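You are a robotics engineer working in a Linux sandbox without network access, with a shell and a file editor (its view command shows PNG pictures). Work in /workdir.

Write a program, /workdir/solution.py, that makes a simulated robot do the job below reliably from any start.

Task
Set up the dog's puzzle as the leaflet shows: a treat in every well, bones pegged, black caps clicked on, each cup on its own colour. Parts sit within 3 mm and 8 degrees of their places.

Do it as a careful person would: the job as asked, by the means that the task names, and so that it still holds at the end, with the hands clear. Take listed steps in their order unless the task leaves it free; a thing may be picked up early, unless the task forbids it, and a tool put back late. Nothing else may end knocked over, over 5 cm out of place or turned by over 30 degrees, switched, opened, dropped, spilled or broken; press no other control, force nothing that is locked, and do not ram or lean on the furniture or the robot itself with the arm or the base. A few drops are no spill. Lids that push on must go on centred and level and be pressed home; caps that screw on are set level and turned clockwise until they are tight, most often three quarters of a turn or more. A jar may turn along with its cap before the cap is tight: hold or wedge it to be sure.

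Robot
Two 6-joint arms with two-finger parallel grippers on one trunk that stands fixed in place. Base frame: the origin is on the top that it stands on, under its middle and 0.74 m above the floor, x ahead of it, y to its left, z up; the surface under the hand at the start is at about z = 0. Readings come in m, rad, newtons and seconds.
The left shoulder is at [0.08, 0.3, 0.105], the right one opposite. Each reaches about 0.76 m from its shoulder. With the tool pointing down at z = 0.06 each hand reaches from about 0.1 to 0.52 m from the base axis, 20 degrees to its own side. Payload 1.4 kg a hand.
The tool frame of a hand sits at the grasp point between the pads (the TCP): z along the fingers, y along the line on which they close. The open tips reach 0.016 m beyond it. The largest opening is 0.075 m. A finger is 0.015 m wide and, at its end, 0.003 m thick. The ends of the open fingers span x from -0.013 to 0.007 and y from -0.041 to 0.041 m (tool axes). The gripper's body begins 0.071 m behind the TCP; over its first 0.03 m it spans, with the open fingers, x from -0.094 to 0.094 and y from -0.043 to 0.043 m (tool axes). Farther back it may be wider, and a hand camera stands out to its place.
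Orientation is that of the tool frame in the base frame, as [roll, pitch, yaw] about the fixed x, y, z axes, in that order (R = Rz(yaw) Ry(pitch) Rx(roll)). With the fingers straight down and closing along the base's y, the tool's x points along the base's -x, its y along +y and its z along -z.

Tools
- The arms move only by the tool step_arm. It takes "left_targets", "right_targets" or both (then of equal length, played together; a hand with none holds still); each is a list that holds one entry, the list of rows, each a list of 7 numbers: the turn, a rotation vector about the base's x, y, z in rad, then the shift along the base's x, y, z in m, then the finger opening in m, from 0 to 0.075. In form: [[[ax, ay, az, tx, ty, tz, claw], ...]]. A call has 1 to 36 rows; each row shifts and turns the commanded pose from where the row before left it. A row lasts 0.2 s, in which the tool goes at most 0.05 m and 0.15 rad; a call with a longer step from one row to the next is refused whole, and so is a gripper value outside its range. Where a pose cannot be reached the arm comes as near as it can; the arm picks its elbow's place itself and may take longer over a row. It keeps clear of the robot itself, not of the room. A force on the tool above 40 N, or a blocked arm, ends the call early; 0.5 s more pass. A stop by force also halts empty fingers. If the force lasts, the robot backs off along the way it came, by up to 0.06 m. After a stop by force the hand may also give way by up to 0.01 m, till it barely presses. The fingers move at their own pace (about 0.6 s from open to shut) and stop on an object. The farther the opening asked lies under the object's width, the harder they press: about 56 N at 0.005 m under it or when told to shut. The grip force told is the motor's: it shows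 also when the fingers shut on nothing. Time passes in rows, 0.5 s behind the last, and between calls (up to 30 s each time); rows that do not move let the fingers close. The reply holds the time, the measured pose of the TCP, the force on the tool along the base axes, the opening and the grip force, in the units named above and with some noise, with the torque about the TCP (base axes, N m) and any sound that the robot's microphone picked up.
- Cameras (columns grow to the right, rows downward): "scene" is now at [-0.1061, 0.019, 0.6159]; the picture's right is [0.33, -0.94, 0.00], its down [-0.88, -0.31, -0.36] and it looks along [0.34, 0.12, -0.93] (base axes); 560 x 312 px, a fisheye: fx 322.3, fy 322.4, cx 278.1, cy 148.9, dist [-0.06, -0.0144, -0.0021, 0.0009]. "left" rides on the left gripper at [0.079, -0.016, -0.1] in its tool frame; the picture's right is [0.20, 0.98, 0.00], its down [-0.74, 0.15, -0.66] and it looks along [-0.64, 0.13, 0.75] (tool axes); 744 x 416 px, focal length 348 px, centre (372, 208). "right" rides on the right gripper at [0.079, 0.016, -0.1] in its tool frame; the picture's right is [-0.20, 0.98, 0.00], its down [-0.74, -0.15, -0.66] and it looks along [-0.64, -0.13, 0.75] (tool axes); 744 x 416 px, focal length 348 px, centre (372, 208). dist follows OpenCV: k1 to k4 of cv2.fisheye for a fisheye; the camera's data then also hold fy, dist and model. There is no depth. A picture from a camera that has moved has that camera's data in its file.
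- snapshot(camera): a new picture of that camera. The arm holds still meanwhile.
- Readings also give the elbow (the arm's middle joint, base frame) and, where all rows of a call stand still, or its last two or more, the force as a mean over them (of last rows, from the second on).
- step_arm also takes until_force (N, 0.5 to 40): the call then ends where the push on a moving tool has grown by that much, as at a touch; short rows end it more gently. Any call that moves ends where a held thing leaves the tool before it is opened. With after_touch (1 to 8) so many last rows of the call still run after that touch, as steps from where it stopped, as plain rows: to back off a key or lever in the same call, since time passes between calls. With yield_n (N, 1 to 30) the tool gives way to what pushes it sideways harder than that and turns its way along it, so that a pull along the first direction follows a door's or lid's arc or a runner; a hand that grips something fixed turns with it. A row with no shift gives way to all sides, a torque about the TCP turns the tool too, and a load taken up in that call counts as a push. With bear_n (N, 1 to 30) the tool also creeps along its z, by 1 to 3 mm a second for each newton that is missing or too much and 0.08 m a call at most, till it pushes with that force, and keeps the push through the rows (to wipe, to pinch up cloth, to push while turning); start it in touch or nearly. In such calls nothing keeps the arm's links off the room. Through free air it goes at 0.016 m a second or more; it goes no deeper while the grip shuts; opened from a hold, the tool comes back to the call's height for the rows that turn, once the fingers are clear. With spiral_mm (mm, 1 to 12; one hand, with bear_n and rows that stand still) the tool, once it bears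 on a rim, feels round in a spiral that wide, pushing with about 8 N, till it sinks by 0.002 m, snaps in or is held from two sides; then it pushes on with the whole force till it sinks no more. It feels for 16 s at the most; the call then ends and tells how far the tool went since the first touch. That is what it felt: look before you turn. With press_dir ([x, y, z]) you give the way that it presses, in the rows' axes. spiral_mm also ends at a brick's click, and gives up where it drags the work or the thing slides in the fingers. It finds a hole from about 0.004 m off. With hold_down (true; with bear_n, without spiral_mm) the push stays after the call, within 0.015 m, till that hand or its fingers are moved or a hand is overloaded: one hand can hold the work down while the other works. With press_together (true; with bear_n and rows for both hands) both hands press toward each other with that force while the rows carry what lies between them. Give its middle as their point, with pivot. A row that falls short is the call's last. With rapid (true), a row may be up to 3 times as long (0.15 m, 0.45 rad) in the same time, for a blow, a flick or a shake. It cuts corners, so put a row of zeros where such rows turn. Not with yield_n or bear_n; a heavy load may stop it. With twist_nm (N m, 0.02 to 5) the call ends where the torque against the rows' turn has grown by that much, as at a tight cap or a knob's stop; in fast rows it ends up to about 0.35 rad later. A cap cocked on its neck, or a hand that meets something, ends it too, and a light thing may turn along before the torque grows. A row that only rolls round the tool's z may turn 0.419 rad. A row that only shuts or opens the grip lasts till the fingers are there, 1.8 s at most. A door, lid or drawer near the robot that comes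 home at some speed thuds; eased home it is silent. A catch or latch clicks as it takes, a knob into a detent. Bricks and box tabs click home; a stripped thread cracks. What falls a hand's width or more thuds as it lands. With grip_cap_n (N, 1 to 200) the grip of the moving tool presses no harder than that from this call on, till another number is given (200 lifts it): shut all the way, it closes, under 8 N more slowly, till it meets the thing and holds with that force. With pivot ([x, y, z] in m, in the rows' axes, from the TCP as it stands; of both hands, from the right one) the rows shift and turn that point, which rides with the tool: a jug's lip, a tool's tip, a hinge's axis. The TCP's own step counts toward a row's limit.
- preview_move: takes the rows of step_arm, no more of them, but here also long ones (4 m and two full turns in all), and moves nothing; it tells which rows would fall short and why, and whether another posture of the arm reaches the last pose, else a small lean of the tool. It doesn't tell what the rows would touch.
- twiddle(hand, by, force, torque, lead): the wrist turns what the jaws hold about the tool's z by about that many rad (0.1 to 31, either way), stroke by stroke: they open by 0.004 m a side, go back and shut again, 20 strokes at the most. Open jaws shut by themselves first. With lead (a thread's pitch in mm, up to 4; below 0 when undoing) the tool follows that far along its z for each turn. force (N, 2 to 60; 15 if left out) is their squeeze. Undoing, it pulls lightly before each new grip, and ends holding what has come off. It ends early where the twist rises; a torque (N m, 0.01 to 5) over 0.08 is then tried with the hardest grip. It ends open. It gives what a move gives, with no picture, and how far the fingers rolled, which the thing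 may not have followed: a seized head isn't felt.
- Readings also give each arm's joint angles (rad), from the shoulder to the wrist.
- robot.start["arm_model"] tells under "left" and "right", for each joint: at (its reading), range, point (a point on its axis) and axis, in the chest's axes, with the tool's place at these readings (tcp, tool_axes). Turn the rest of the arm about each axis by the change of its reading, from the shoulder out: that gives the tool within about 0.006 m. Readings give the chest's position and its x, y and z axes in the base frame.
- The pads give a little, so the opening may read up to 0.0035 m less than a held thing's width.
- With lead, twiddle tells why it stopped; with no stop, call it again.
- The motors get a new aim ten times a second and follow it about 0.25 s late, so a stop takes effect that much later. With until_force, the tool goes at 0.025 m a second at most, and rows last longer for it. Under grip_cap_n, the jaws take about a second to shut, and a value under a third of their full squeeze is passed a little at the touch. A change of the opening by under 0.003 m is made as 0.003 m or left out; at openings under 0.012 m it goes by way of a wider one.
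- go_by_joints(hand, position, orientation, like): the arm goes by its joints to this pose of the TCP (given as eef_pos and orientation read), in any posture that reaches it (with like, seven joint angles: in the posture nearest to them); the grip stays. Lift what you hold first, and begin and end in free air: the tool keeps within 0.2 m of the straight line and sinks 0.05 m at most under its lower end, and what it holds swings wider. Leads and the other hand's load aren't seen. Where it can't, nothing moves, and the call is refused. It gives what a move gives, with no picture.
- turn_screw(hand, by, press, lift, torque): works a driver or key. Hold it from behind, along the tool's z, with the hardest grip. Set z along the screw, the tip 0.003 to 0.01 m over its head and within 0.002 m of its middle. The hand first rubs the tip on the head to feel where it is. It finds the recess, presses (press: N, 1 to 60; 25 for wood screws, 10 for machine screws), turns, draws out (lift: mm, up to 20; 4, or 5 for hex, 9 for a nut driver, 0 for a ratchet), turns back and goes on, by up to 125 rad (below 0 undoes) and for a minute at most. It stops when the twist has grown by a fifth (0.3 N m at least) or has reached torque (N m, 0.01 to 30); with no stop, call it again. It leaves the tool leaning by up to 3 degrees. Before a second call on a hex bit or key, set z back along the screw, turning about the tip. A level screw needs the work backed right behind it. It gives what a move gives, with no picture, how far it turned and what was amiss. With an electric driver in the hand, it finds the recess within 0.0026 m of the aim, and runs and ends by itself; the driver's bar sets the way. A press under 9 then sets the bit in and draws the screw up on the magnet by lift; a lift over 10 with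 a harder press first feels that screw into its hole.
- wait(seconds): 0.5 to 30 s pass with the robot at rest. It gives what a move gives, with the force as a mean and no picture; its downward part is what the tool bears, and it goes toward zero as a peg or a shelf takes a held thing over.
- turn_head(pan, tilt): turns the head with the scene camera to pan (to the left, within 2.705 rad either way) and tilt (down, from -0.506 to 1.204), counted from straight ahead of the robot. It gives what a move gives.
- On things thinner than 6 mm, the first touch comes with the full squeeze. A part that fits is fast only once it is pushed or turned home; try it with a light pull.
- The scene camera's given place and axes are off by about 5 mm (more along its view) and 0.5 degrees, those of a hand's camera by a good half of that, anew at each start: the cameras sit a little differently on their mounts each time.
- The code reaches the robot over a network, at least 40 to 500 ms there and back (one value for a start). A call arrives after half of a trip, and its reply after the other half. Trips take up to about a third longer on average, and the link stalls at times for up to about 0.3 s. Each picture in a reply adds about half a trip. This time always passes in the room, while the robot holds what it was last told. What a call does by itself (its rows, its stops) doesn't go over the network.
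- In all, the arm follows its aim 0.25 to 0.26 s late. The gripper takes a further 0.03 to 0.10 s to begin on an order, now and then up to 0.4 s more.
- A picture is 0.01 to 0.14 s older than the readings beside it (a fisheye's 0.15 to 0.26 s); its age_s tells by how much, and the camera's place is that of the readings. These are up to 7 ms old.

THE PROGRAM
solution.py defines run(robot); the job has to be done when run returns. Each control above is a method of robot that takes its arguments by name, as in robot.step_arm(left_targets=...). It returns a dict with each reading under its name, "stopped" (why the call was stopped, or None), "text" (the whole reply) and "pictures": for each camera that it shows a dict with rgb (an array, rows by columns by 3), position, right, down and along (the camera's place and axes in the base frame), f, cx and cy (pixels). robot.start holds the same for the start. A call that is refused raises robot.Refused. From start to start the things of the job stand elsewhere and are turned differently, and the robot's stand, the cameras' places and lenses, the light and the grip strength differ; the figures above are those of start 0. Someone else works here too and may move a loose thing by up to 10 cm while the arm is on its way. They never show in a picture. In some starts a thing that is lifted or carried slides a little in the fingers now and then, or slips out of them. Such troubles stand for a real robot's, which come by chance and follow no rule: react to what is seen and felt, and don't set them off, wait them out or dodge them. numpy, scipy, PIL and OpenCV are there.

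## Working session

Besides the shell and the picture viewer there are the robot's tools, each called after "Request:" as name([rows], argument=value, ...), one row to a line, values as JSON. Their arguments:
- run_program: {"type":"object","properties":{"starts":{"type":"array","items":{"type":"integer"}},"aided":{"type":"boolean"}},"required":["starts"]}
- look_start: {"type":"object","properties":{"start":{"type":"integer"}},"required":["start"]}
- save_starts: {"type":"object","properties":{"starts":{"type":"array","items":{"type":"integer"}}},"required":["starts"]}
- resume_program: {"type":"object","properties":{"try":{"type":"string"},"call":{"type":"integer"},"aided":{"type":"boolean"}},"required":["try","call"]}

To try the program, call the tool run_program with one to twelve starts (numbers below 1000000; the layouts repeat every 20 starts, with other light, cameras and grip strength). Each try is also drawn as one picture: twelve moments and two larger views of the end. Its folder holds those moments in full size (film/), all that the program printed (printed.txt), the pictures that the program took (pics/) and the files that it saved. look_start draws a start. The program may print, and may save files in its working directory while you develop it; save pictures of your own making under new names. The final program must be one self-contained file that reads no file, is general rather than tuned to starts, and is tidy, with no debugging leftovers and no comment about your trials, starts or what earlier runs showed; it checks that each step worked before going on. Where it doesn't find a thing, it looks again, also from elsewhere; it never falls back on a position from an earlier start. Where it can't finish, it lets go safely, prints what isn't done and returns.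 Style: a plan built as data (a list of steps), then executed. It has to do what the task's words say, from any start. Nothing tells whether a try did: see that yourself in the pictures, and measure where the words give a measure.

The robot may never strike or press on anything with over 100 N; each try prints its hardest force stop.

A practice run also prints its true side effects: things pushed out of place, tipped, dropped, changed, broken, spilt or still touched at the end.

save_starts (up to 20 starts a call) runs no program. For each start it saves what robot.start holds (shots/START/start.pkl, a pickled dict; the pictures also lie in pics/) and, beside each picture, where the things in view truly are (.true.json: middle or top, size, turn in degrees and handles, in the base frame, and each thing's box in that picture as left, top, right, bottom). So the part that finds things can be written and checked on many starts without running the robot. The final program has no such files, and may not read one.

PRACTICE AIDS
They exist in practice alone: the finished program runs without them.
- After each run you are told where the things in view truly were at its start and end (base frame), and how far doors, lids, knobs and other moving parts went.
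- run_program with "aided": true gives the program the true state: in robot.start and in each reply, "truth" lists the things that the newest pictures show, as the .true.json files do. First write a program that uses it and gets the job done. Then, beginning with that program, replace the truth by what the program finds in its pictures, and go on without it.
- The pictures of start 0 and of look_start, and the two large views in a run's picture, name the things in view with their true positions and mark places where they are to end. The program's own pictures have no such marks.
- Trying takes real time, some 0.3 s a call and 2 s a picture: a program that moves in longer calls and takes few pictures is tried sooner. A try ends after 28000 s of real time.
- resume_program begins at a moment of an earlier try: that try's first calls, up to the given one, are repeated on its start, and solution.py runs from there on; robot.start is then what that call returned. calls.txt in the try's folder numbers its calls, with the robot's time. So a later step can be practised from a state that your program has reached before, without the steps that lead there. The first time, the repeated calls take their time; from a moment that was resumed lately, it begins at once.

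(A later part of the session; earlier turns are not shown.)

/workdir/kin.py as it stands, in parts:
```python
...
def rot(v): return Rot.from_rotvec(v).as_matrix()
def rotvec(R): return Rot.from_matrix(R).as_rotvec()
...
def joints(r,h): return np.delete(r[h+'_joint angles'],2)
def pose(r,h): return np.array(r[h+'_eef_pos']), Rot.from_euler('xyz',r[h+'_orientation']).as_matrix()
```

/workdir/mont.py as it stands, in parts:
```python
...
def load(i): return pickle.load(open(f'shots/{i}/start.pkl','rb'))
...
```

View /workdir/v/a.png

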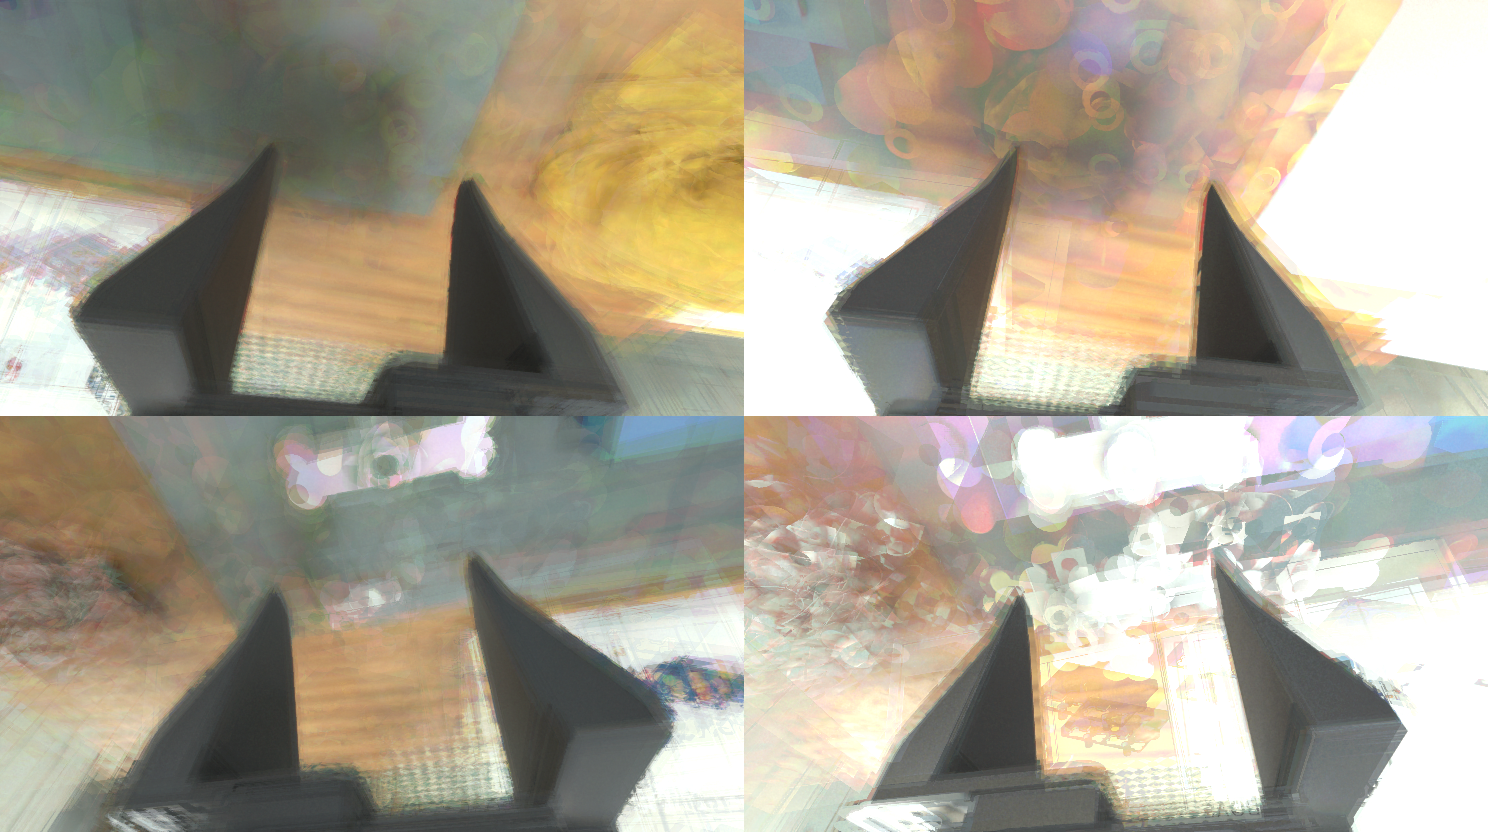

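```bash
cd /workdir; cat > bfit.py <<'E'
from cam import *
from kin import *
import pickle
from scipy.optimize import least_squares
MOUNT={'left':(np.array([0.079,-0.016,-0.1]),rot([-0.5996,-0.488,1.3036])),'right':(np.array([0.079,0.016,-0.1]),rot([-0.5147,-0.6322,1.6899]))}
G=dict(hx=.09,hy=.14,rx=-.05,ry=.034,ry2=.102,rr=.026,px=.052,py=.068,wd=.036,wr=.0125,ch=.001,hx2=.02,hr=.0048,pr=.005,ph=.038,pc=.001,ci=.0135,chh=.006,f=0.,cx=0.,cy=0.,k1=0.)
RING=[(0,1,-1),(1,0,-1),(1,0,-1),(1,-1,0)]
def circ(c,r,n):
    a=(np.arange(n)+.5)*2*np.pi/n;N=np.stack([np.cos(a),np.sin(a),0*a],1)
    return c+r*N,N
def model(g,eye):
    out=[]
    def add(P,N,w,T=None):
        T=np.cross([0,0,1],N) if T is None else T
        out.append(np.hstack([P,T+0*P,N+0*P,np.tile(w,(len(P),1))]))
    for y,w in zip([g['ry2'],g['ry'],-g['ry'],-g['ry2']],RING):
        add(*circ([g['rx'],y,0],g['rr'],48),w)
        P,N=circ([g['rx'],y,g['chh']],g['ci'],24);near=((eye-P)*N).sum(1)>0
        P[~near,2]=0 ; 
        add(P,N*1,(-.5,-.5,-.3)); out[-1][~near,9:]=0
    for s in (1,-1):
        for c,r,n in (([g['px'],s*g['py']+g['wd'],0],g['wr'],32),([g['px'],s*g['py']-g['wd'],0],g['wr'],32),([g['hx2'],s*g['py'],0],g['hr'],16)):
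            P,N=circ(c,r,n);v=eye-P;hid=(v*N).sum(1)>v[:,2]
            P=P+np.where(hid[:,None],N*g['ch'],[0,0,-g['ch']]);add(P,N,(0,-.5,-.7))
        c=np.array([g['px'],s*g['py'],0]);v=(eye-c)[:2];d=np.hypot(*v);a=np.arctan2(v[1],v[0]);b=np.arccos(g['pr']/d)
        for e in (a+b,a-b):
            N=np.array([np.cos(e),np.sin(e),0]);add(c+g['pr']*N+np.outer(np.linspace(.1,.9,10)*g['ph'],[0,0,1]),N,(1,0,0),np.array([0,0,1.]))
        e=a+np.pi+np.linspace(-.7,.7,5);N=np.stack([np.cos(e),np.sin(e),0*e],1);add(c+[0,0,g['ph']]+N*(g['pr']-g['pc']),N,(1,0,0))
    for N,h,l in (([1,0,0],g['hx'],g['hy']),([-1,0,0],g['hx'],g['hy']),([0,1,0],g['hy'],g['hx']),([0,-1,0],g['hy'],g['hx'])):
        N=np.array(N,float);T=np.cross([0,0,1],N);far=(eye@N)<h
        add(N*h+np.outer(np.linspace(-.97,.97,40)*l,T),N,(-1,0,1) if far else (0,.3,.7))
    return np.vstack(out)
def proj(g,p,R,P):
    X=(P-p)@R;x=X[:,:2]/np.maximum(X[:,2:],1e-3)
    x=x*(1+g['k1']*np.minimum((x*x).sum(1,keepdims=True),2))
    return x*348.3*(1+g['f'])+[371.5+g['cx']*1000,207.5+g['cy']*1000]
def prof(img,uv,n,offs):
    xy=(uv[:,None]+n[:,None]*offs[None,:,None]).astype(np.float32)
    return cv2.remap(img,xy[...,0],xy[...,1],cv2.INTER_LINEAR,borderMode=cv2.BORDER_REPLICATE)
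def measure(g,img,p,R,reach):
    M=model(g,p);uv=proj(g,p,R,M[:,:3])
    t=proj(g,p,R,M[:,:3]+1e-4*M[:,3:6])-uv;n=t[:,::-1]*[1,-1];n/=np.linalg.norm(n,axis=1,keepdims=True)+1e-12
    n*=np.sign(((proj(g,p,R,M[:,:3]+1e-4*M[:,6:9])-uv)*n).sum(1))[:,None]
    offs=np.arange(-reach-3,reach+3.1,.5)
    C=prof(img,uv,n,offs);S=(C*M[:,None,9:]).sum(2)
    D=S[:,:-4]-S[:,4:];o=offs[2:-2]
    lum=C.sum(2);sat=(C.max(2)-C.min(2))/(C.max(2)+5)
    grey=(sat<.22)&(lum<330)
    ok=(uv>4).all(1)&(uv<[739,345]).all(1)
    return M,uv,n,o,D,ok,C,offs
def pick(m,reach):
    M,uv,n,o,D,ok,C,offs=m
    W=D*np.exp(-.5*(o/reach)**2);k=np.clip(W.argmax(1),2,len(o)-3);i=np.arange(len(k))
    k=np.clip(k-1+np.stack([D[i,k-1],D[i,k],D[i,k+1]]).argmax(0),2,len(o)-3)
    a,b,c=D[i,k-2],D[i,k],D[i,k+2];den=a-2*b+c
    d=o[k]+np.clip((a-c)/(2*np.minimum(den,-1e-6)),-1,1)
    ins=C[i,np.maximum(k+2-5,0)];outs=C[i,np.minimum(k+2+5,len(offs)-1)]
    blue=lambda c:(c[:,2]-c[:,0])/(c[:,2]+5)>.25
    grey=lambda c:((c.max(1)-c.min(1))/(c.max(1)+5)<.25)&(c.max(1)<110)
    edge=(M[:,9]==-1)|(M[:,10]==.3);col=M[:,9]==-.5
    good=ok&(b>14)&(den<0)&(np.abs(d)<reach)&np.where(edge,blue(ins),(blue(outs)|col)&~grey(outs)&~grey(ins))
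    return good,uv+n*d[:,None],n
def step(p,R,x): return p+x[:3],rot(x[3:6])@R
def fit(g,img,p,R,coarse=True):
    if coarse:
        best=(-1,)
        for rz in np.radians([-6,-4,-2,0,2,4,6]):
            R1=rot(R[:,2]*rz)@R
            M,uv,n,o,D,ok,C,offs=measure(g,img,p,R1,60);D=np.clip(cv2.dilate(D.astype(np.float32),np.ones((1,7))),0,30)[ok];nn=n[ok]
            sh=np.stack(np.meshgrid(np.arange(-40,41,2.),np.arange(-40,41,2.)),-1).reshape(-1,2)
            # score by re-sampling at the shifted place
            gx=cv2.Sobel(cv2.GaussianBlur(img,(0,0),2),cv2.CV_32F,1,0);gy=cv2.Sobel(cv2.GaussianBlur(img,(0,0),2),cv2.CV_32F,0,1)
            xy=(uv[ok][:,None]+sh[None]).astype(np.float32)
            a=cv2.remap(gx,xy[...,0],xy[...,1],0);b=cv2.remap(gy,xy[...,0],xy[...,1],0)
            s=np.clip(-((a*nn[:,None,:1]+b*nn[:,None,1:])*M[ok][:,None,9:]).sum(2),0,50).sum(0);k=s.argmax()
            if s[k]>best[0]: best=(s[k],R1@rot([sh[k,1]/348,-sh[k,0]/348,0]))
        R=best[1]
    for reach in ([14,10,8,5,3,2] if coarse else [2]):
        good,e,n=pick(measure(g,img,p,R,reach),reach)
        for _ in range(3):
            P=model(g,p)[good,:3]
            def res(x): return ((proj(g,*step(p,R,x),P)-e[good])*n[good]).sum(1)
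            r=res(np.zeros(6));J=np.stack([(res(np.eye(6)[i]*1e-5)-r)/1e-5 for i in range(6)],1)
            w=1/(1+(r/(reach/5))**2)
            p,R=step(p,R,-np.linalg.solve((J.T*w)@J+np.eye(6)*1e3,(J.T*w)@r))
    return p,R,good,e,n,r
def draw(g,rgb,p,R,good,e):
    im=cv2.resize(rgb,None,fx=2,fy=2)
    for u in proj(g,p,R,model(g,p)[:,:3]): cv2.circle(im,tuple(np.clip(u*2+.5,-99,3000).round().astype(int).tolist()),1,(255,0,255),-1)
    for u in e[good]: cv2.circle(im,tuple((u*2+.5).round().astype(int).tolist()),1,(0,255,0),-1)
    return im[::-1,::-1]
if __name__=='__main__':
    np.set_printoptions(precision=2,suppress=True,linewidth=160)
    V=[];B=np.array([0.3,-0.025,0.039])
    for run in ('005_start0','005_start9'):
        st,log=pickle.load(open(f'runs/{run}/log.pkl','rb'))
        for h,cmd,r,sn in log[1:]:
            P,Q=pose(r,h);p0,R0=P+Q@MOUNT[h][0]-B,Q@MOUNT[h][1]
            img=sn['pictures'][h]['rgb']
            p,R,good,e,n,res=fit(G,img.astype(np.float32),p0,R0)
            V.append(dict(run=run,h=h,img=img,p=p,R=R,P=P,Q=Q,q=joints(r,h),gap=r[h+'_finger_gap'],cmd=cmd))
            if len(V)%6==0: print(run,h,good.sum(),'%.2f'%np.median(abs(res)),(p-p0)*1000,np.degrees(rotvec(R@R0.T)))
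            if len(V)==1: cv2.imwrite('v/a.png',draw(G,img,p,R,good,e)[...,::-1])
    pickle.dump(V,open('V.pkl','wb'))
E
time python3 bfit.py
```

```text
005_start0 right 476 0.49 [-8.04  7.86  0.52] [ 0.73 -0.31 -2.01]
005_start0 right 362 0.47 [-2.96  8.08  1.5 ] [ 0.79 -0.19 -1.97]
005_start0 right 388 0.36 [-2.04  8.76  2.7 ] [ 1.04 -0.31 -2.49]
005_start0 right 343 0.43 [-6.78 11.57  0.22] [ 0.23 -0.77 -3.11]
005_start0 right 315 0.42 [-5.33  9.42  1.63] [ 0.67 -0.19 -2.78]
005_start0 right 323 0.47 [-5.69  9.29  1.18] [ 0.69 -0.27 -2.64]
005_start0 left 446 0.29 [-11.17  -1.15  -6.15] [ 0.12 -2.07  1.11]
005_start0 left 423 0.23 [-10.78  -0.83  -6.49] [ 0.02 -2.38  0.95]
005_start0 left 293 0.42 [-9.59  3.24 -3.34] [-0.   -2.49  0.79]
005_start0 left 324 0.49 [-11.35  -3.3   -6.32] [ 0.9  -2.49  0.54]
005_start0 left 336 0.31 [-9.5   1.5  -4.57] [ 0.32 -1.88  0.83]
005_start0 left 348 0.32 [-9.28  1.35 -4.46] [ 0.25 -1.81  0.81]
005_start9 right 458 0.42 [-5.74  2.79 -0.74] [-0.56  2.93 -1.45]
005_start9 right 396 0.47 [0.18 5.18 2.31] [-0.47  3.01 -1.62]
005_start9 right 392 0.32 [ 3.36  4.53 -0.28] [-0.94  2.86 -1.89]
005_start9 right 361 0.38 [-0.39  5.2   1.76] [-1.19  2.8  -2.59]
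005_start9 right 341 0.36 [-0.73  4.01  2.09] [-0.81  3.09 -2.23]
005_start9 right 332 0.40 [-1.26  4.1   2.15] [-0.87  3.2  -1.96]
005_start9 left 459 0.35 [-8.82  1.95 -6.88] [ 0.25 -1.24 -0.48]
005_start9 left 431 0.24 [-9.13  1.68 -6.69] [ 0.13 -1.51 -0.53]
005_start9 left 297 0.43 [-6.14  3.73 -6.16] [-0.3  -1.7  -0.85]
005_start9 left 346 0.53 [-12.44  -1.08  -6.36] [ 0.54 -1.89 -1.14]
005_start9 left 364 0.32 [-7.46  3.29 -5.28] [-0.1  -1.22 -0.56]
005_start9 left 365 0.35 [-7.2   3.34 -5.42] [-0.14 -1.17 -0.73]
real	1m35.718s
user	1m32.310s
sys	0m4.632s
```

View /workdir/v/a.png

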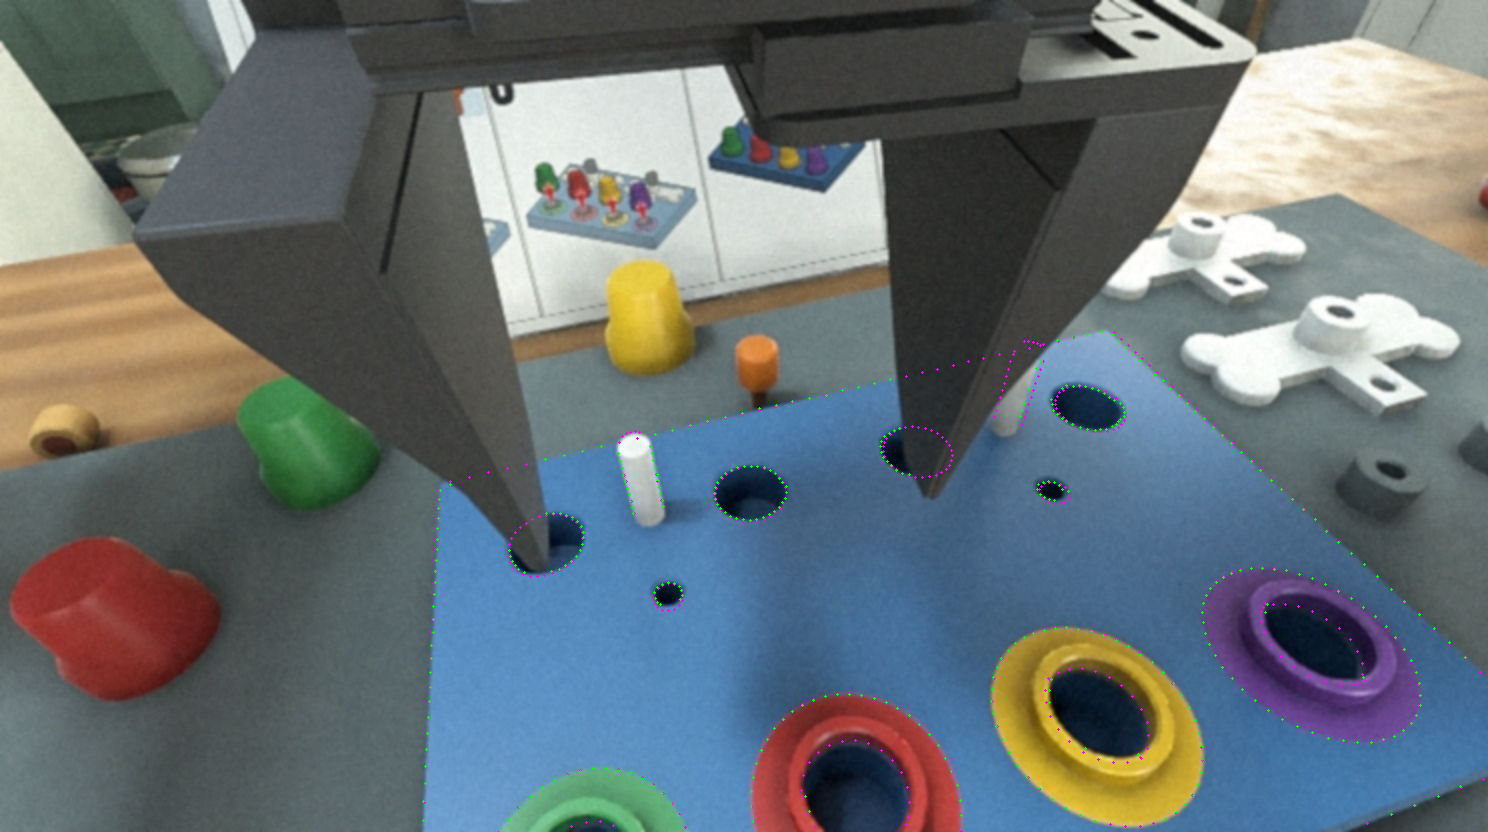

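```bash
cd /workdir; cat > bund.py <<'E'
from bfit import *
np.set_printoptions(precision=2,suppress=True,linewidth=160)
V=pickle.load(open('V.pkl','rb'))
G.update(ci=.013,chh=.007)
def bundle(V,g,keys,reaches):
  for reach in reaches:
    H=np.eye(len(keys))*1e2;b=np.zeros(len(keys));keep=[];allr=[]
    for v in V:
        p,R=v['p'],v['R'];good,e,n=pick(measure(g,v['img'].astype(np.float32),p,R,reach),reach)
        def res(g,x): return ((proj(g,*step(p,R,x),model(g,p)[good,:3])-e[good])*n[good]).sum(1)
        z=np.zeros(6);r=res(g,z);P=model(g,p)[good,:3]
        J=np.stack([(((proj(g,*step(p,R,np.eye(6)[i]*1e-6),P)-e[good])*n[good]).sum(1)-r)/1e-6 for i in range(6)],1)
        K=np.stack([(res({**g,k:g[k]+1e-7},z)-r)/1e-7 for k in keys],1)
        w=1/(1+(r/(reach/5))**2);A=np.linalg.inv((J.T*w)@J);C=(J.T*w)@K
        H+=(K.T*w)@K-C.T@A@C;b+=(K.T*w)@r-C.T@A@((J.T*w)@r);keep.append((A,C,(J.T*w)@r));allr.append(r)
    d=-np.linalg.solve(H,b)
    for k,x in zip(keys,d): g[k]+=x
    for v,(A,C,c) in zip(V,keep): v['p'],v['R']=step(v['p'],v['R'],-A@(c+C@d))
  print('med',np.median(abs(np.hstack(allr))),{k:round(float(g[k])*1000,2) for k in keys})
geo=[k for k in G if k not in('ry2','f','cx','cy','k1','pc')]
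bundle(V[::2],G,geo,[5,4,3,3])
for run in ('005_start0','005_start9'):
    for h in SIDE:
        W=[v for v in V if v['run']==run and v['h']==h];g=dict(G)
        bundle(W,g,geo+['f','cx','cy','k1'],[3,2,2])
        for v in W:v['g']=g
pickle.dump(V,open('V2.pkl','wb'))
E
time python3 bund.py
```

```text
med 0.09814310869105831 {'hx': 90.12, 'hy': 140.02, 'rx': -51.83, 'ry': 33.99, 'rr': 25.99, 'px': 52.07, 'py': 67.98, 'wd': 35.99, 'wr': 12.57, 'ch': 1.21, 'hx2': 20.04, 'hr': 4.35, 'pr': 5.11, 'ph': 36.09, 'ci': 13.14, 'chh': 7.38}
med 0.08879838777221366 {'hx': 90.08, 'hy': 140.0, 'rx': -51.87, 'ry': 34.0, 'rr': 25.99, 'px': 52.01, 'py': 67.96, 'wd': 35.99, 'wr': 12.53, 'ch': 1.17, 'hx2': 19.98, 'hr': 4.32, 'pr': 5.14, 'ph': 35.97, 'ci': 13.09, 'chh': 7.37, 'f': 1.73, 'cx': -0.26, 'cy': 0.85, 'k1': 0.09}
med 0.11693411505751478 {'hx': 90.09, 'hy': 140.1, 'rx': -51.88, 'ry': 33.97, 'rr': 25.99, 'px': 52.12, 'py': 68.05, 'wd': 36.02, 'wr': 12.52, 'ch': 1.32, 'hx2': 20.08, 'hr': 4.27, 'pr': 5.17, 'ph': 35.93, 'ci': 13.26, 'chh': 7.66, 'f': 2.76, 'cx': -0.16, 'cy': 1.52, 'k1': -1.56}
med 0.08473195949222143 {'hx': 90.05, 'hy': 139.98, 'rx': -51.83, 'ry': 34.0, 'rr': 25.99, 'px': 52.08, 'py': 67.98, 'wd': 35.99, 'wr': 12.61, 'ch': 1.26, 'hx2': 20.04, 'hr': 4.42, 'pr': 5.04, 'ph': 35.99, 'ci': 13.13, 'chh': 7.29, 'f': 0.34, 'cx': -0.16, 'cy': 0.36, 'k1': 0.1}
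med 0.08798959440074447 {'hx': 90.03, 'hy': 140.06, 'rx': -51.87, 'ry': 33.98, 'rr': 25.99, 'px': 52.1, 'py': 68.03, 'wd': 36.01, 'wr': 12.61, 'ch': 1.36, 'hx2': 20.06, 'hr': 4.4, 'pr': 5.1, 'ph': 35.93, 'ci': 13.2, 'chh': 7.39, 'f': -0.28, 'cx': -0.12, 'cy': 0.27, 'k1': -1.18}
real	0m21.584s
user	0m21.461s
sys	0m0.283s
```

```bash
cd /workdir; cat > err.py <<'E'
from bfit import *
np.set_printoptions(precision=2,suppress=True,linewidth=170)
V=pickle.load(open('V2.pkl','rb'))
G.update(hx=.09,hy=.14,rx=-.05185,wr=.01258,ch=.00125,hr=.00435,pr=.0051,ph=.036,ci=.01315,chh=.0074)
for v in V:
    for _ in range(2): v['p'],v['R'],*_=fit(G,v['img'].astype(np.float32),v['p'],v['R'],False)
    v['q']=ik(v['h'],v['P'],v['Q'])
pickle.dump(V,open('V3.pkl','wb'))
E
python3 err.py; cat > err2.py <<'E'
from bfit import *
np.set_printoptions(precision=2,suppress=True,linewidth=170)
V=pickle.load(open('V3.pkl','rb'))
B=np.array([0.3,-0.025,0.039])
def grav(h,q):
    p,R,F=fk(h,q,True)
    ms=[((F[1][0]+F[2][0])/2,1.2,1),((F[2][0]+F[3][0])/2,1.0,2),(F[4][0],0.7,3),(F[4][0]+R@[0.01,0,0.07],0.6,5)]
    return np.array([sum(np.cross(c-F[j][0],[0,0,-9.81*m])@F[j][1] for c,m,k in ms if k>=j) for j in range(6)])
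for run in ('005_start0','005_start9'):
  for h in SIDE:
    W=[v for v in V if v['run']==run and v['h']==h]
    for v in W: v['tau']=grav(h,v['q']);v['lag']=np.clip((v['q']-ik(h,*v['cmd'])-[0,.002,.005,0,0,0])/[.009,.017,.017,.012,.01,.012],-1,1)
    for mode in (0,1,2,3):
        def res(x):
            o=[]
            for v in W:
                q=v['q']+x[:6]+(mode&1)*x[15:21]*v['tau']+(mode>>1)*x[21:27]*v['lag']
                P,Q=fk(h,q);p=P+Q@(MOUNT[h][0]+x[6:9]);R=Q@rot(x[9:12])@MOUNT[h][1]
                t=v['p']+B+x[12:15]+v['R']@MOUNT[h][1].T@-MOUNT[h][0];t2=p+R@MOUNT[h][1].T@-MOUNT[h][0]
                o.append([*(t-t2)*1000,*np.degrees(rotvec(v['R']@R.T))*3])
            return np.hstack([np.ravel(o),x[:6]/.05,x[6:9]/.005,x[9:12]/.01,x[12:15]/.02,x[15:]/.1])
        s=least_squares(res,np.zeros(27));r=s.fun[:len(W)*6].reshape(-1,6)/[1,1,1,3,3,3];x=s.x*1000
        print(run,h,mode,'rms',r.std(0))
        if mode==3:
            print('   off',x[:6],'mount',x[6:12],'B',x[12:15],'\n   sag',x[15:21],'back',x[21:])
            if run=='005_start0' and h=='right':print(r[24:])
E
python3 err2.py
```

```text
005_start0 left 0 rms [0.79 0.63 0.47 0.12 0.12 0.18]
005_start0 left 1 rms [0.77 0.62 0.42 0.12 0.12 0.18]
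005_start0 left 2 rms [0.3  0.26 0.37 0.1  0.07 0.06]
005_start0 left 3 rms [0.3  0.23 0.34 0.08 0.07 0.06]
   off [  9.38  -5.32 -18.56 -22.78  41.34  16.5 ] mount [ 2.62  0.85 -2.51 -0.17 -0.31 -1.25] B [13.99 -2.89  3.45] 
   sag [-0.    1.11  3.24  7.54  5.89 -2.95] back [3.76 1.09 0.79 0.48 2.41 0.58]
005_start0 right 0 rms [0.59 0.69 0.41 0.11 0.09 0.18]
005_start0 right 1 rms [0.6  0.62 0.36 0.09 0.1  0.18]
005_start0 right 2 rms [0.26 0.32 0.25 0.08 0.05 0.07]
005_start0 right 3 rms [0.24 0.31 0.23 0.06 0.05 0.07]
   off [  3.9   -9.65  -0.17 -22.46   7.53  44.28] mount [-2.26 -1.46 -2.64  0.44 -0.73  2.34] B [ 9.73 -3.44 -0.78] 
   sag [-0.    0.96  1.98  9.76 31.8  -2.69] back [3.6  1.03 0.48 0.69 2.29 0.84]
[[-0.2   0.31  0.33 -0.04  0.07  0.  ]
 [ 0.03 -0.19  0.27 -0.08 -0.02 -0.  ]
 [ 0.43 -0.24  0.23  0.06  0.02 -0.13]
 [ 0.31 -0.77  0.01 -0.07  0.02 -0.15]
 [ 0.49 -0.61  0.05  0.    0.   -0.04]
 [ 0.01  0.02  0.06 -0.04 -0.04 -0.02]
 [-0.07 -0.27  0.2  -0.   -0.   -0.07]
 [ 0.11 -0.32  0.05 -0.02 -0.01 -0.04]
 [ 0.2  -0.41  0.03  0.03 -0.04 -0.14]
 [-0.17  0.05 -0.08 -0.03  0.03  0.05]
 [-0.09 -0.09  0.24  0.04  0.01 -0.08]
 [-0.07 -0.09  0.03 -0.05 -0.06  0.02]]
005_start9 left 0 rms [0.79 0.69 0.71 0.15 0.11 0.18]
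005_start9 left 1 rms [0.76 0.68 0.63 0.14 0.11 0.18]
005_start9 left 2 rms [0.38 0.27 0.54 0.12 0.06 0.08]
005_start9 left 3 rms [0.36 0.22 0.5  0.1  0.06 0.08]
   off [  4.87  -7.04 -26.03 -25.68  23.25 -10.92] mount [ 2.02 -0.11 -2.16  0.51 -2.92  0.36] B [12.78 -2.59  2.68] 
   sag [-0.    1.55  6.87  4.79 -1.08 -3.58] back [4.3  1.54 1.41 0.65 2.33 0.42]
005_start9 right 0 rms [0.59 0.65 0.61 0.12 0.1  0.14]
005_start9 right 1 rms [0.61 0.56 0.57 0.1  0.09 0.14]
005_start9 right 2 rms [0.28 0.36 0.43 0.11 0.08 0.07]
005_start9 right 3 rms [0.28 0.33 0.41 0.08 0.05 0.07]
   off [ -5.06  -6.91   5.74  36.86 -16.02  30.29] mount [0.04 1.47 0.19 0.65 2.36 0.49] B [-1.43 -4.13  2.76] 
   sag [ 0.    1.2  -1.08 16.98 27.63 -1.36] back [4.09 1.42 0.47 0.87 1.41 0.94]
```

```bash
cd /workdir; cat > t.py <<'E'
from bfit import *
V=pickle.load(open('V3.pkl','rb'))
print(sorted({round(v['gap'],4) for v in V}))
o=[]
for g in (0.075,0.022):
    A=np.array([v['img'] for v in V if v['run']=='005_start0' and v['h']=='right' and abs(v['gap']-g)<.003]).astype(float)
    im=(np.clip(A.mean(0)/170,0,1)**.7*255).astype(np.uint8)[110:,110:700]
    im=cv2.resize(im,None,fx=2.5,fy=2.5,interpolation=cv2.INTER_CUBIC)
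    for x in range(120,700,20): cv2.putText(im,str(x),(int((x-110+.5)*2.5)-10,12),0,.35,(255,255,0));im[::10,int((x-110+.5)*2.5)]=(255,255,0)
    for y in range(120,416,20): cv2.putText(im,str(y),(0,int((y-110+.5)*2.5)),0,.35,(255,255,0));im[int((y-110+.5)*2.5),::10]=(255,255,0)
    o.append(im)
cv2.imwrite('v/a.png',np.vstack(o)[...,::-1])
E
python3 t.py
```

```text
[0.0216, 0.0217, 0.0218, 0.022, 0.0221, 0.0222, 0.0223, 0.0224, 0.0225, 0.0396, 0.0398, 0.0399, 0.04, 0.0402, 0.0403, 0.0405, 0.0746, 0.0747, 0.0748, 0.0749, 0.075]
```

View /workdir/v/a.png

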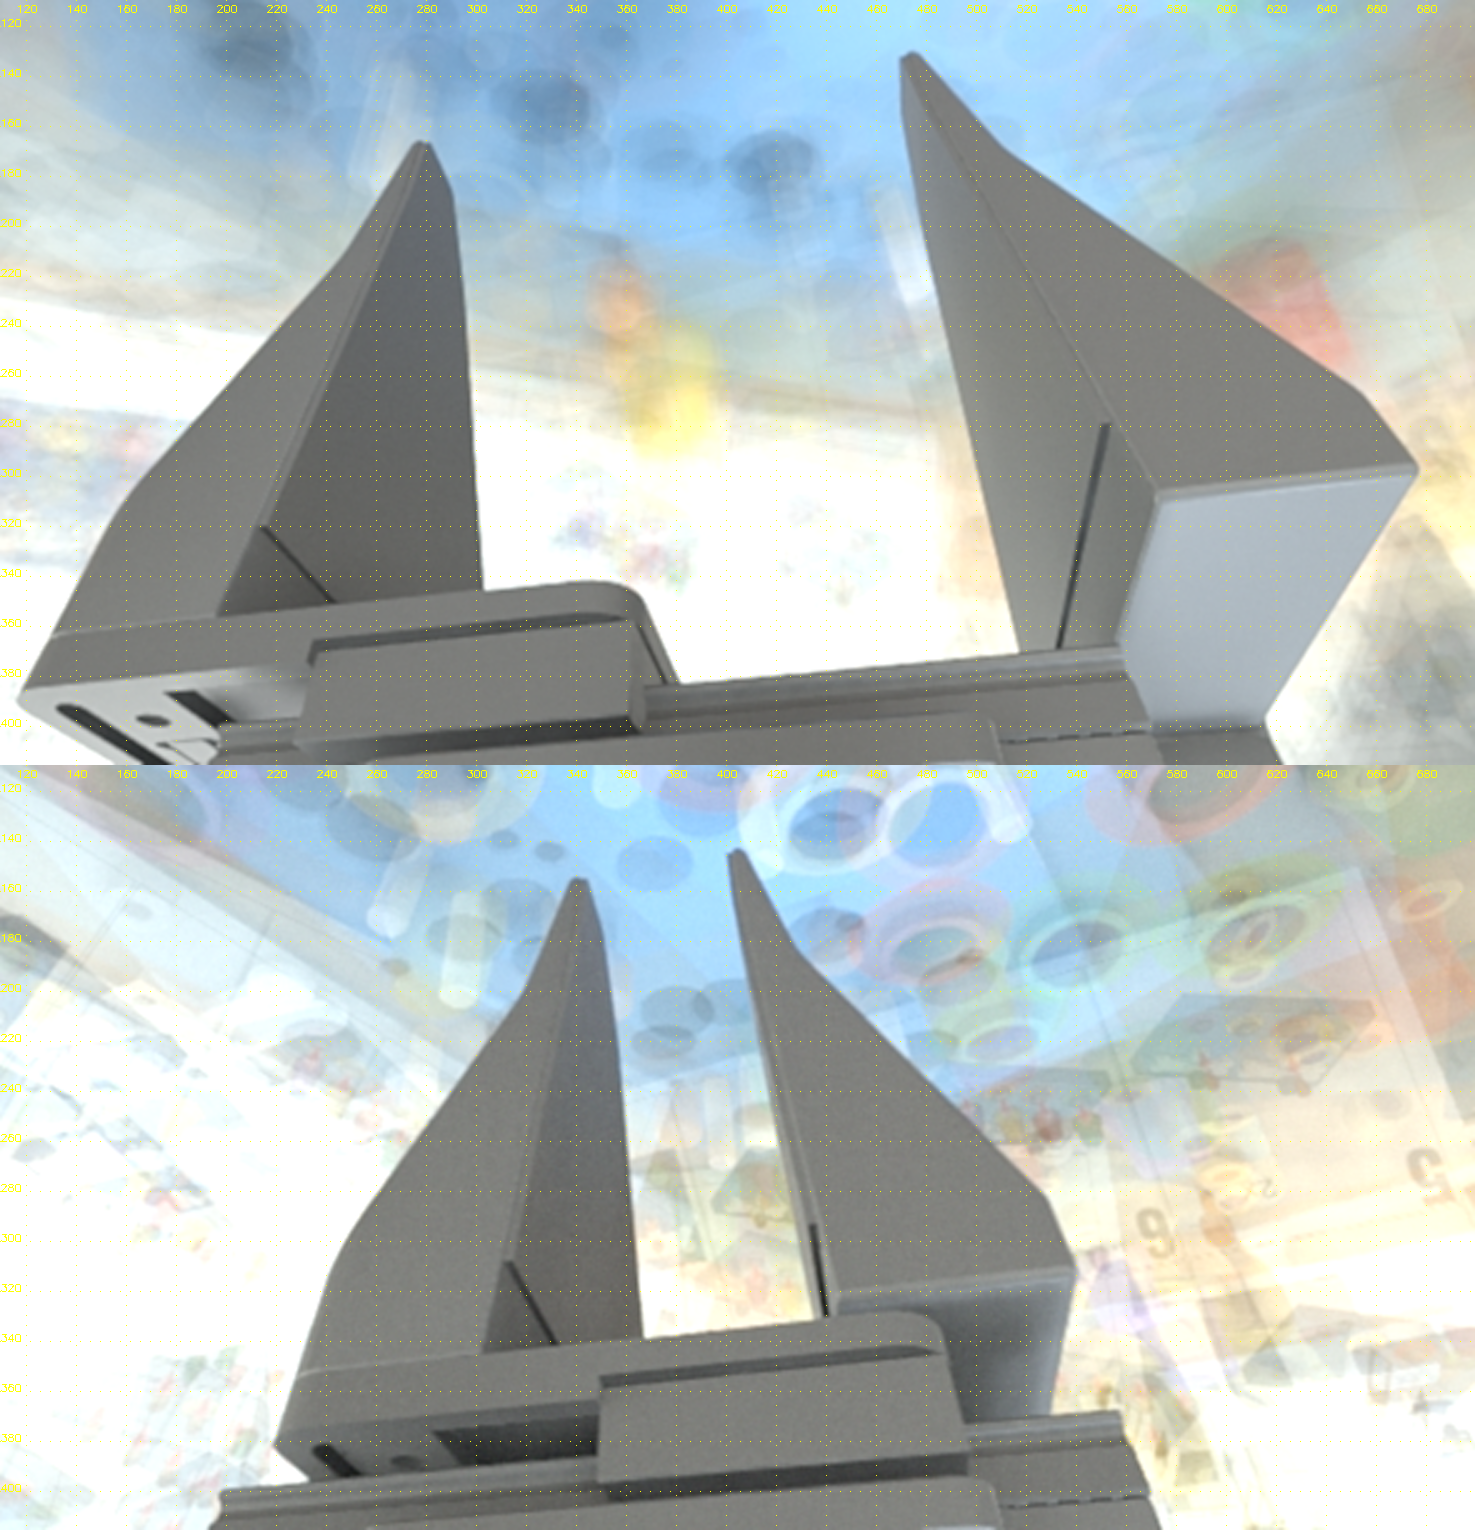

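```bash
cd /workdir; cat > t.py <<'E'
from bfit import *
np.set_printoptions(precision=1,suppress=True,linewidth=170)
p,R=MOUNT['right']
for name,s,a,b in [('tip in',-1,(281,167),(344,156)),('tip out',-1,(276,167),(338,156)),('tip far',-1,(290,187),(350,177)),('kink',-1,(248,210),(318,201)),('kink2',-1,(163,305),(247,299)),('slot',-1,(214,320),(313,308)),
  ('tip in',1,(470,133),(401,145)),('tip out',1,(476,131),(407,143)),('kink',1,(512,170),(429,186)),('kink2',1,(654,266),(527,281)),('corner',1,(676,297),(539,312)),('corner in',1,(572,306),(443,321)),('slot',1,(551,280),(434,293)),('base out',-1,(116,391),(219,383)),('slide',-1,(360,345),(483,334))]:
    f=lambda X:np.hstack([proj(G,p,R,(X+[0,s*g/2,0])[None])[0]-u for g,u in ((.075,a),(.022,b))])
    r=least_squares(f,[0,0,0.]);print(name,s,r.x*1000,r.fun)
for u in [(302,345),(517,371),(382,383),(557,368),(615,398),(622,415)]:
    v=R@np.array([(u[0]-371.5)/348.3,(u[1]-207.5)/348.3,1]);s=np.sign(u[0]-350)
    print(u,(p+v*(s*.0375-p[1])/v[1])*1000,(p+v*(-.065-p[2])/v[2])*1000)
E
python3 t.py
```

```text
tip in -1 [ 7.4  1.  17.9] [ 0.   0.1 -0.  -0.1]
tip out -1 [ 6.9 -1.7 19.5] [ 0.  0. -0. -0.]
tip far -1 [-3.5  0.7 18.5] [ 0.   0.1 -0.  -0.1]
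kink -1 [ 5.4 -7.7 -5. ] [ 0.2  1.2 -0.2 -1.1]
kink2 -1 [  3.4 -25.1 -41.6] [ 0.3  2.4 -0.3 -2.3]
slot -1 [  8.6  -2.3 -51.6] [-0.  -0.1  0.   0.1]
tip in 1 [ 7.2  1.9 18.7] [-0.  -0.2  0.   0.2]
tip out 1 [ 7.1  4.3 19.5] [-0.  -0.2  0.   0.2]
kink 1 [ 7.2  9.3 -8.9] [ 0.2  1.2 -0.2 -1.3]
kink2 1 [  8.7  26.5 -51.3] [-0.  -0.1  0.   0.1]
corner 1 [  8.   26.5 -58.8] [ 0.   0.1 -0.  -0.1]
corner in 1 [  9.2   6.4 -59.1] [ 0.   0.4 -0.1 -0.5]
slot 1 [  7.7   5.4 -51. ] [-0.1 -0.5  0.1  0.5]
base out -1 [  5.9 -23.5 -66.4] [ 0.1  0.8 -0.1 -0.8]
slide -1 [  7.6  36.1 -62.1] [ 0.1  0.8 -0.1 -0.8]
(302, 345) [-44.  -37.5 -31.9] [ 15.8 -11.5 -65. ]
(517, 371) [-34.2  37.5 -53. ] [ -5.2  32.  -65. ]
(382, 383) [ 200.5   37.5 -150.4] [ -5.3   1.1 -65. ]
(557, 368) [  5.2  37.5 -69.4] [ -5.5  40.6 -65. ]
(615, 398) [ 24.4  37.5 -81.8] [-26.2  57.4 -65. ]
(622, 415) [ 24.   37.5 -83.7] [-39.3  62.2 -65. ]
```

```bash
cd /workdir; cat > ffit.py <<'E'
from bfit import *
np.set_printoptions(precision=2,suppress=True,linewidth=170)
V=pickle.load(open('V3.pkl','rb'))
sets={}
for v in V[::2]+V[3::4]:
    g=min((.075,.04,.022),key=lambda a:abs(a-v['gap']));sets.setdefault((v['run'],v['h']),[]).append((v['img'],g))
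for i in range(20):
    s=pickle.load(open(f'shots/{i}/start.pkl','rb'))
    for h in SIDE: sets.setdefault(({0:'005_start0',9:'005_start9'}.get(i,i),h),[]).append((s['pictures'][h]['rgb'],.075))
F=dict(t0=.0026,y1=.008,z1=-.009,y2=.024,x3=-.0037,x4=-.04,yi=0.,xo=.007)
def fmodel(f,gap,eye):
    out=[]
    for s in (1,-1):
        def seg(a,b,N,n,lo=.1,hi=.9):
            a,b=[np.array([x,s*(gap/2+y),z]) for x,y,z in (a,b)]
            out.append(np.hstack([a+np.outer(np.linspace(lo,hi,n),b-a),np.tile([*(b-a)/np.linalg.norm(b-a),N[0],s*N[1],N[2]],(n,1))]))
        seg((.007,f['t0'],.016),(f['xo'],f['y1'],f['z1']),(0,1,0),12)
        seg((f['xo'],f['y1'],f['z1']),(f['xo'],f['y2'],-.05),(0,1,0),20,.1,.85)
        seg((.007,f['yi'],.016),(.007,f['t0'],.016),(0,0,1),3,.35,.65)
        if s*eye[1]<gap/2-.002:
            seg((f['x3'],f['yi'],.016),(f['x4'],f['yi'],-.04),(-1,0,0),24,.05,.8)
            seg((f['x3'],f['yi'],.016),(.007,f['yi'],.016),(0,0,1),6,.2,.8)
        else: seg((.007,f['yi'],.016),(.007,f['yi'],-.04),(0,-1,0),24,.05,.9)
    return np.vstack(out)
def mount(h,x): return MOUNT[h][0]+x[:3],rot(x[3:])@MOUNT[h][1]
def meas(f,img,gap,p,R,eye,reach):
    M=fmodel(f,gap,eye);uv=proj(G,p,R,M[:,:3])
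    t=proj(G,p,R,M[:,:3]+1e-4*M[:,3:6])-uv;n=t[:,::-1]*[1,-1];n/=np.linalg.norm(n,axis=1,keepdims=True)+1e-12
    n*=np.sign(((proj(G,p,R,M[:,:3]+1e-4*M[:,6:9])-uv)*n).sum(1))[:,None]
    offs=np.arange(-reach-3,reach+3.1,.5);C=prof(img.astype(np.float32),uv,n,offs)
    D=np.linalg.norm(C[:,4:]-C[:,:-4],axis=2)*((C[:,4:]-C[:,:-4]).sum(2)>0);o=offs[2:-2]
    k=np.clip((np.minimum(D,60+.1*D)*np.exp(-.5*(o/reach)**2)).argmax(1),3,len(o)-4);i=np.arange(len(k))
    k=k-1+np.stack([D[i,k-1],D[i,k],D[i,k+1]]).argmax(0)
    a,b,c=D[i,k-2],D[i,k],D[i,k+2];den=a-2*b+c;d=o[k]+np.clip((a-c)/(2*np.minimum(den,-1e-6)),-1,1)
    ins=C[i,np.maximum(k-3,0)]
    return (b>25)&(den<0)&(np.ptp(ins,axis=1)<28)&(ins.max(1)<125),uv+n*d[:,None],n
X={k:np.zeros(6) for k in sets};keys=list(F);pri=np.diag(1/np.array([.002]*3+[.005]*3)**2)*.5**2
for it,reach in enumerate([14,12,10,8,6,5,4,3,3,2,2]):
    H=np.eye(len(keys))*(1e12 if it<4 else 1e3);b=np.zeros(len(keys));keep={};allr=[]
    for k,S in sets.items():
        h=k[1];x=X[k];eye=mount(h,x)[0];ms=[meas(F,im,g,*mount(h,x),eye,reach) for im,g in S]
        def res(f,x): return np.hstack([((proj(G,*mount(h,x),fmodel(f,g,eye)[:,:3])-e)*n).sum(1)[good] for (im,g),(good,e,n) in zip(S,ms)])
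        r=res(F,x);J=np.stack([(res(F,x+np.eye(6)[i]*1e-6)-r)/1e-6 for i in range(6)],1);K=np.stack([(res({**F,a:F[a]+1e-7},x)-r)/1e-7 for a in keys],1)
        w=1/(1+(r/(reach/4))**2)/np.sqrt(len(S));A=np.linalg.inv((J.T*w)@J+pri);C=(J.T*w)@K;c=(J.T*w)@r+pri@x
        H+=(K.T*w)@K-C.T@A@C;b+=(K.T*w)@r-C.T@A@c;keep[k]=(A,C,c,r)
    d=-np.linalg.solve(H,b)
    for a,v in zip(keys,d):F[a]+=v
    for k,(A,C,c,r) in keep.items(): X[k]=X[k]-A@(c+C@d)
print({k:round(float(v)*1000,2) for k,v in F.items()})
for k in list(X)[:10]: print(k,X[k]*1000,len(keep[k][3]),'%.2f'%np.median(abs(keep[k][3])))
for h in SIDE:
    A=np.array([X[k] for k in X if k[1]==h])*1000;print(h,np.median(A,0),A.std(0))
pickle.dump(X,open('X.pkl','wb'))
E
time python3 ffit.py
```

```text
{'t0': 3.29, 'y1': 7.3, 'z1': -13.42, 'y2': 22.5, 'x3': -6.09, 'x4': -46.03, 'yi': 0.57, 'xo': 8.54}
('005_start0', 'right') [-0.42 -1.79 -3.78 -4.78  1.83  1.36] 3440 0.17
('005_start0', 'left') [ 4.35  0.45 -1.18  2.38  4.53 -3.86] 3438 0.18
('005_start9', 'right') [ 1.89  1.59 -1.13 -4.66  4.48  1.21] 3404 0.18
('005_start9', 'left') [ 3.84 -0.35 -0.74  3.62  2.22 -0.65] 3445 0.26
(1, 'left') [-1.39 -2.12  0.86  2.69  2.1  -1.29] 116 0.13
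(1, 'right') [ 3.64 -2.39 -4.05 -3.95  1.68  2.01] 127 0.12
(2, 'left') [-0.57 -3.34  0.31 -2.    2.07 -1.85] 120 0.20
(2, 'right') [-4.01  1.13  0.32 -1.7   3.36  2.62] 126 0.17
(3, 'left') [-0.52  0.53 -0.07  2.65 -1.08 -1.41] 119 0.16
(3, 'right') [-0.69 -0.13 -1.84  1.18  2.65 -0.19] 118 0.12
left [ 2.15 -0.41 -0.71  2.67  2.22 -2.17] [2.41 1.65 2.18 2.27 2.37 2.34]
right [-0.01  0.35 -1.44 -3.09  1.75  2.06] [2.05 1.45 1.75 2.39 2.79 1.91]
real	0m7.369s
user	0m7.296s
sys	0m0.224s
```

```bash
cd /workdir; cat > t.py <<'E'
from cam import *;import pickle,json
np.set_printoptions(precision=0,suppress=True,linewidth=170)
St={}
def hsv(c): return cv2.cvtColor(np.float32(c).reshape(1,1,3)/255,cv2.COLOR_RGB2HSV)[0,0]*[1,100,100]
for i in range(20):
    s=pickle.load(open(f'shots/{i}/start.pkl','rb'))
    for c in ('scene','left','right'):
        im=s['pictures'][c]['rgb'];H=cv2.cvtColor(cv2.blur(im.astype(np.float32)/255,(3,3)),cv2.COLOR_RGB2HSV)*[1,100,100]
        def cl(m): return np.median(H[m],0) if m.sum()>500 else np.full(3,np.nan)
        wood=cl((H[...,0]>15)&(H[...,0]<42)&(H[...,1]>35));mat=cl((H[...,1]<25)&(H[...,2]>30)&(H[...,2]<58)&(H[...,0]>90)&(H[...,0]<230)&(np.arange(im.shape[0])[:,None]<170))
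        if c!='right':print(i,c,'wood',wood,'mat',mat,'blue',cl((H[...,0]>195)&(H[...,0]<230)&(H[...,1]>35)),end=' | ' if c=='scene' else '\n')
        for t in json.load(open(f'shots/{i}/pics/000_{c}.true.json'))['things']:
            if 'box' in t:
                l,u,r,b=t['box'];w,h=r-l,b-u
                if min(w,h)<7: continue
                P=H[u+h//4:b-h//4,l+w//4:r-w//4].reshape(-1,3)
                if 'treat' in t['name']: P=H[u+h//6:b-h//6,l+w//6:r-w//6].reshape(-1,3);P=P[P[:,2]>=np.percentile(P[:,2],70)]
                P[:,0]=np.where(P[:,0]>330,P[:,0]-360,P[:,0])
                St.setdefault((t['name'],c=='scene'),[]).append(np.median(P,0))
for k in sorted(St): print(k,len(St[k]),*[np.percentile(np.array(St[k])[:,j],[10,50,90]) for j in range(3)])
E
python3 t.py
```

```text
0 scene wood [33. 43. 59.] mat [184.  14.  43.] blue [209.  55.  69.] | 0 left wood [32. 46. 58.] mat [181.  11.  41.] blue [nan nan nan]
1 scene wood [31. 45. 55.] mat [172.  10.  40.] blue [210.  53.  59.] | 1 left wood [32. 47. 56.] mat [166.  10.  37.] blue [208.  59.  30.]
2 scene wood [32. 45. 53.] mat [141.   9.  43.] blue [210.  55.  60.] | 2 left wood [30. 47. 52.] mat [189.  10.  36.] blue [nan nan nan]
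3 scene wood [30. 48. 50.] mat [174.   9.  36.] blue [210.  55.  51.] | 3 left wood [29. 56. 75.] mat [116.   5.  37.] blue [nan nan nan]
4 scene wood [32. 50. 60.] mat [122.   8.  39.] blue [205.  50.  64.] | 4 left wood [33. 52. 64.] mat [121.  10.  35.] blue [203.  51.  64.]
5 scene wood [33. 47. 48.] mat [154.  12.  36.] blue [208.  54.  51.] | 5 left wood [34. 47. 55.] mat [148.  11.  35.] blue [206.  60.  26.]
6 scene wood [32. 45. 47.] mat [181.  13.  40.] blue [210.  53.  58.] | 6 left wood [34. 42. 58.] mat [180.  15.  39.] blue [209.  62.  38.]
7 scene wood [31. 53. 50.] mat [111.   9.  37.] blue [207.  50.  49.] | 7 left wood [33. 54. 50.] mat [107.  10.  33.] blue [203.  53.  25.]
8 scene wood [31. 45. 61.] mat [181.  10.  42.] blue [210.  51.  68.] | 8 left wood [34. 41. 78.] mat [173.  11.  44.] blue [210.  61.  48.]
9 scene wood [34. 43. 51.] mat [182.  16.  41.] blue [210.  58.  61.] | 9 left wood [32. 43. 55.] mat [183.  14.  35.] blue [209.  63.  32.]
10 scene wood [34. 44. 66.] mat [174.  12.  46.] blue [208.  55.  77.] | 10 left wood [34. 44. 46.] mat [170.  13.  38.] blue [nan nan nan]
11 scene wood [33. 47. 52.] mat [153.  10.  42.] blue [208.  53.  56.] | 11 left wood [35. 43. 57.] mat [167.  14.  46.] blue [nan nan nan]
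12 scene wood [33. 46. 51.] mat [118.  11.  43.] blue [209.  53.  58.] | 12 left wood [34. 43. 57.] mat [174.  14.  40.] blue [nan nan nan]
13 scene wood [31. 50. 48.] mat [146.  10.  43.] blue [211.  60.  51.] | 13 left wood [32. 47. 56.] mat [161.   6.  39.] blue [nan nan nan]
14 scene wood [32. 47. 53.] mat [128.  10.  42.] blue [209.  54.  56.] | 14 left wood [32. 47. 60.] mat [168.  11.  38.] blue [nan nan nan]
15 scene wood [32. 42. 48.] mat [196.  17.  46.] blue [212.  61.  58.] | 15 left wood [33. 39. 60.] mat [197.  20.  50.] blue [nan nan nan]
16 scene wood [32. 47. 47.] mat [105.   9.  46.] blue [209.  55.  53.] | 16 left wood [31. 48. 62.] mat [156.   8.  38.] blue [nan nan nan]
17 scene wood [31. 48. 53.] mat [122.   8.  39.] blue [207.  48.  51.] | 17 left wood [34. 43. 60.] mat [178.  15.  46.] blue [nan nan nan]
18 scene wood [32. 46. 50.] mat [170.  11.  42.] blue [209.  54.  52.] | 18 left wood [30. 49. 66.] mat [178.   7.  47.] blue [210.  53.  39.]
19 scene wood [34. 48. 61.] mat [139.  11.  45.] blue [205.  48.  66.] | 19 left wood [35. 44. 69.] mat [164.  13.  42.] blue [nan nan nan]
('black post cap', True) 9 [ 89. 178. 192.] [ 6.  8. 11.] [18. 21. 27.]
('bone paddle', False) 35 [ 61. 110. 156.] [4. 5. 8.] [59. 74. 91.]
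('bone paddle', True) 39 [ 64. 125. 174.] [ 4.  5. 10.] [56. 64. 74.]
('green puzzle cup', False) 19 [123. 129. 134.] [52. 56. 59.] [28. 38. 45.]
('green puzzle cup', True) 20 [nan nan nan] [nan nan nan] [nan nan nan]
('lock peg', False) 15 [25. 27. 28.] [61. 76. 78.] [42. 51. 72.]
('lock peg', True) 38 [26. 27. 28.] [64. 69. 73.] [40. 52. 65.]
('marrow treat', False) 39 [36. 38. 41.] [46. 50. 55.] [45. 68. 81.]
('marrow treat', True) 150 [32. 34. 37.] [42. 47. 51.] [48. 58. 76.]
('purple puzzle cup', False) 16 [266. 269. 278.] [42. 50. 51.] [38. 48. 61.]
('purple puzzle cup', True) 20 [nan nan nan] [nan nan nan] [nan nan nan]
('red puzzle cup', False) 16 [3. 4. 6.] [60. 70. 75.] [46. 52. 69.]
('red puzzle cup', True) 19 [nan nan nan] [nan nan nan] [nan nan nan]
('yellow puzzle cup', False) 9 [45. 47. 49.] [68. 81. 83.] [29. 57. 69.]
('yellow puzzle cup', True) 20 [46. 48. 50.] [75. 76. 81.] [46. 63. 78.]
numpy/_core/fromnumeric.py:3860: RuntimeWarning: Mean of empty slice.
  return _methods._mean(a, axis=axis, dtype=dtype,
numpy/_core/_methods.py:136: RuntimeWarning: invalid value encountered in divide
  ret = um.true_divide(
```

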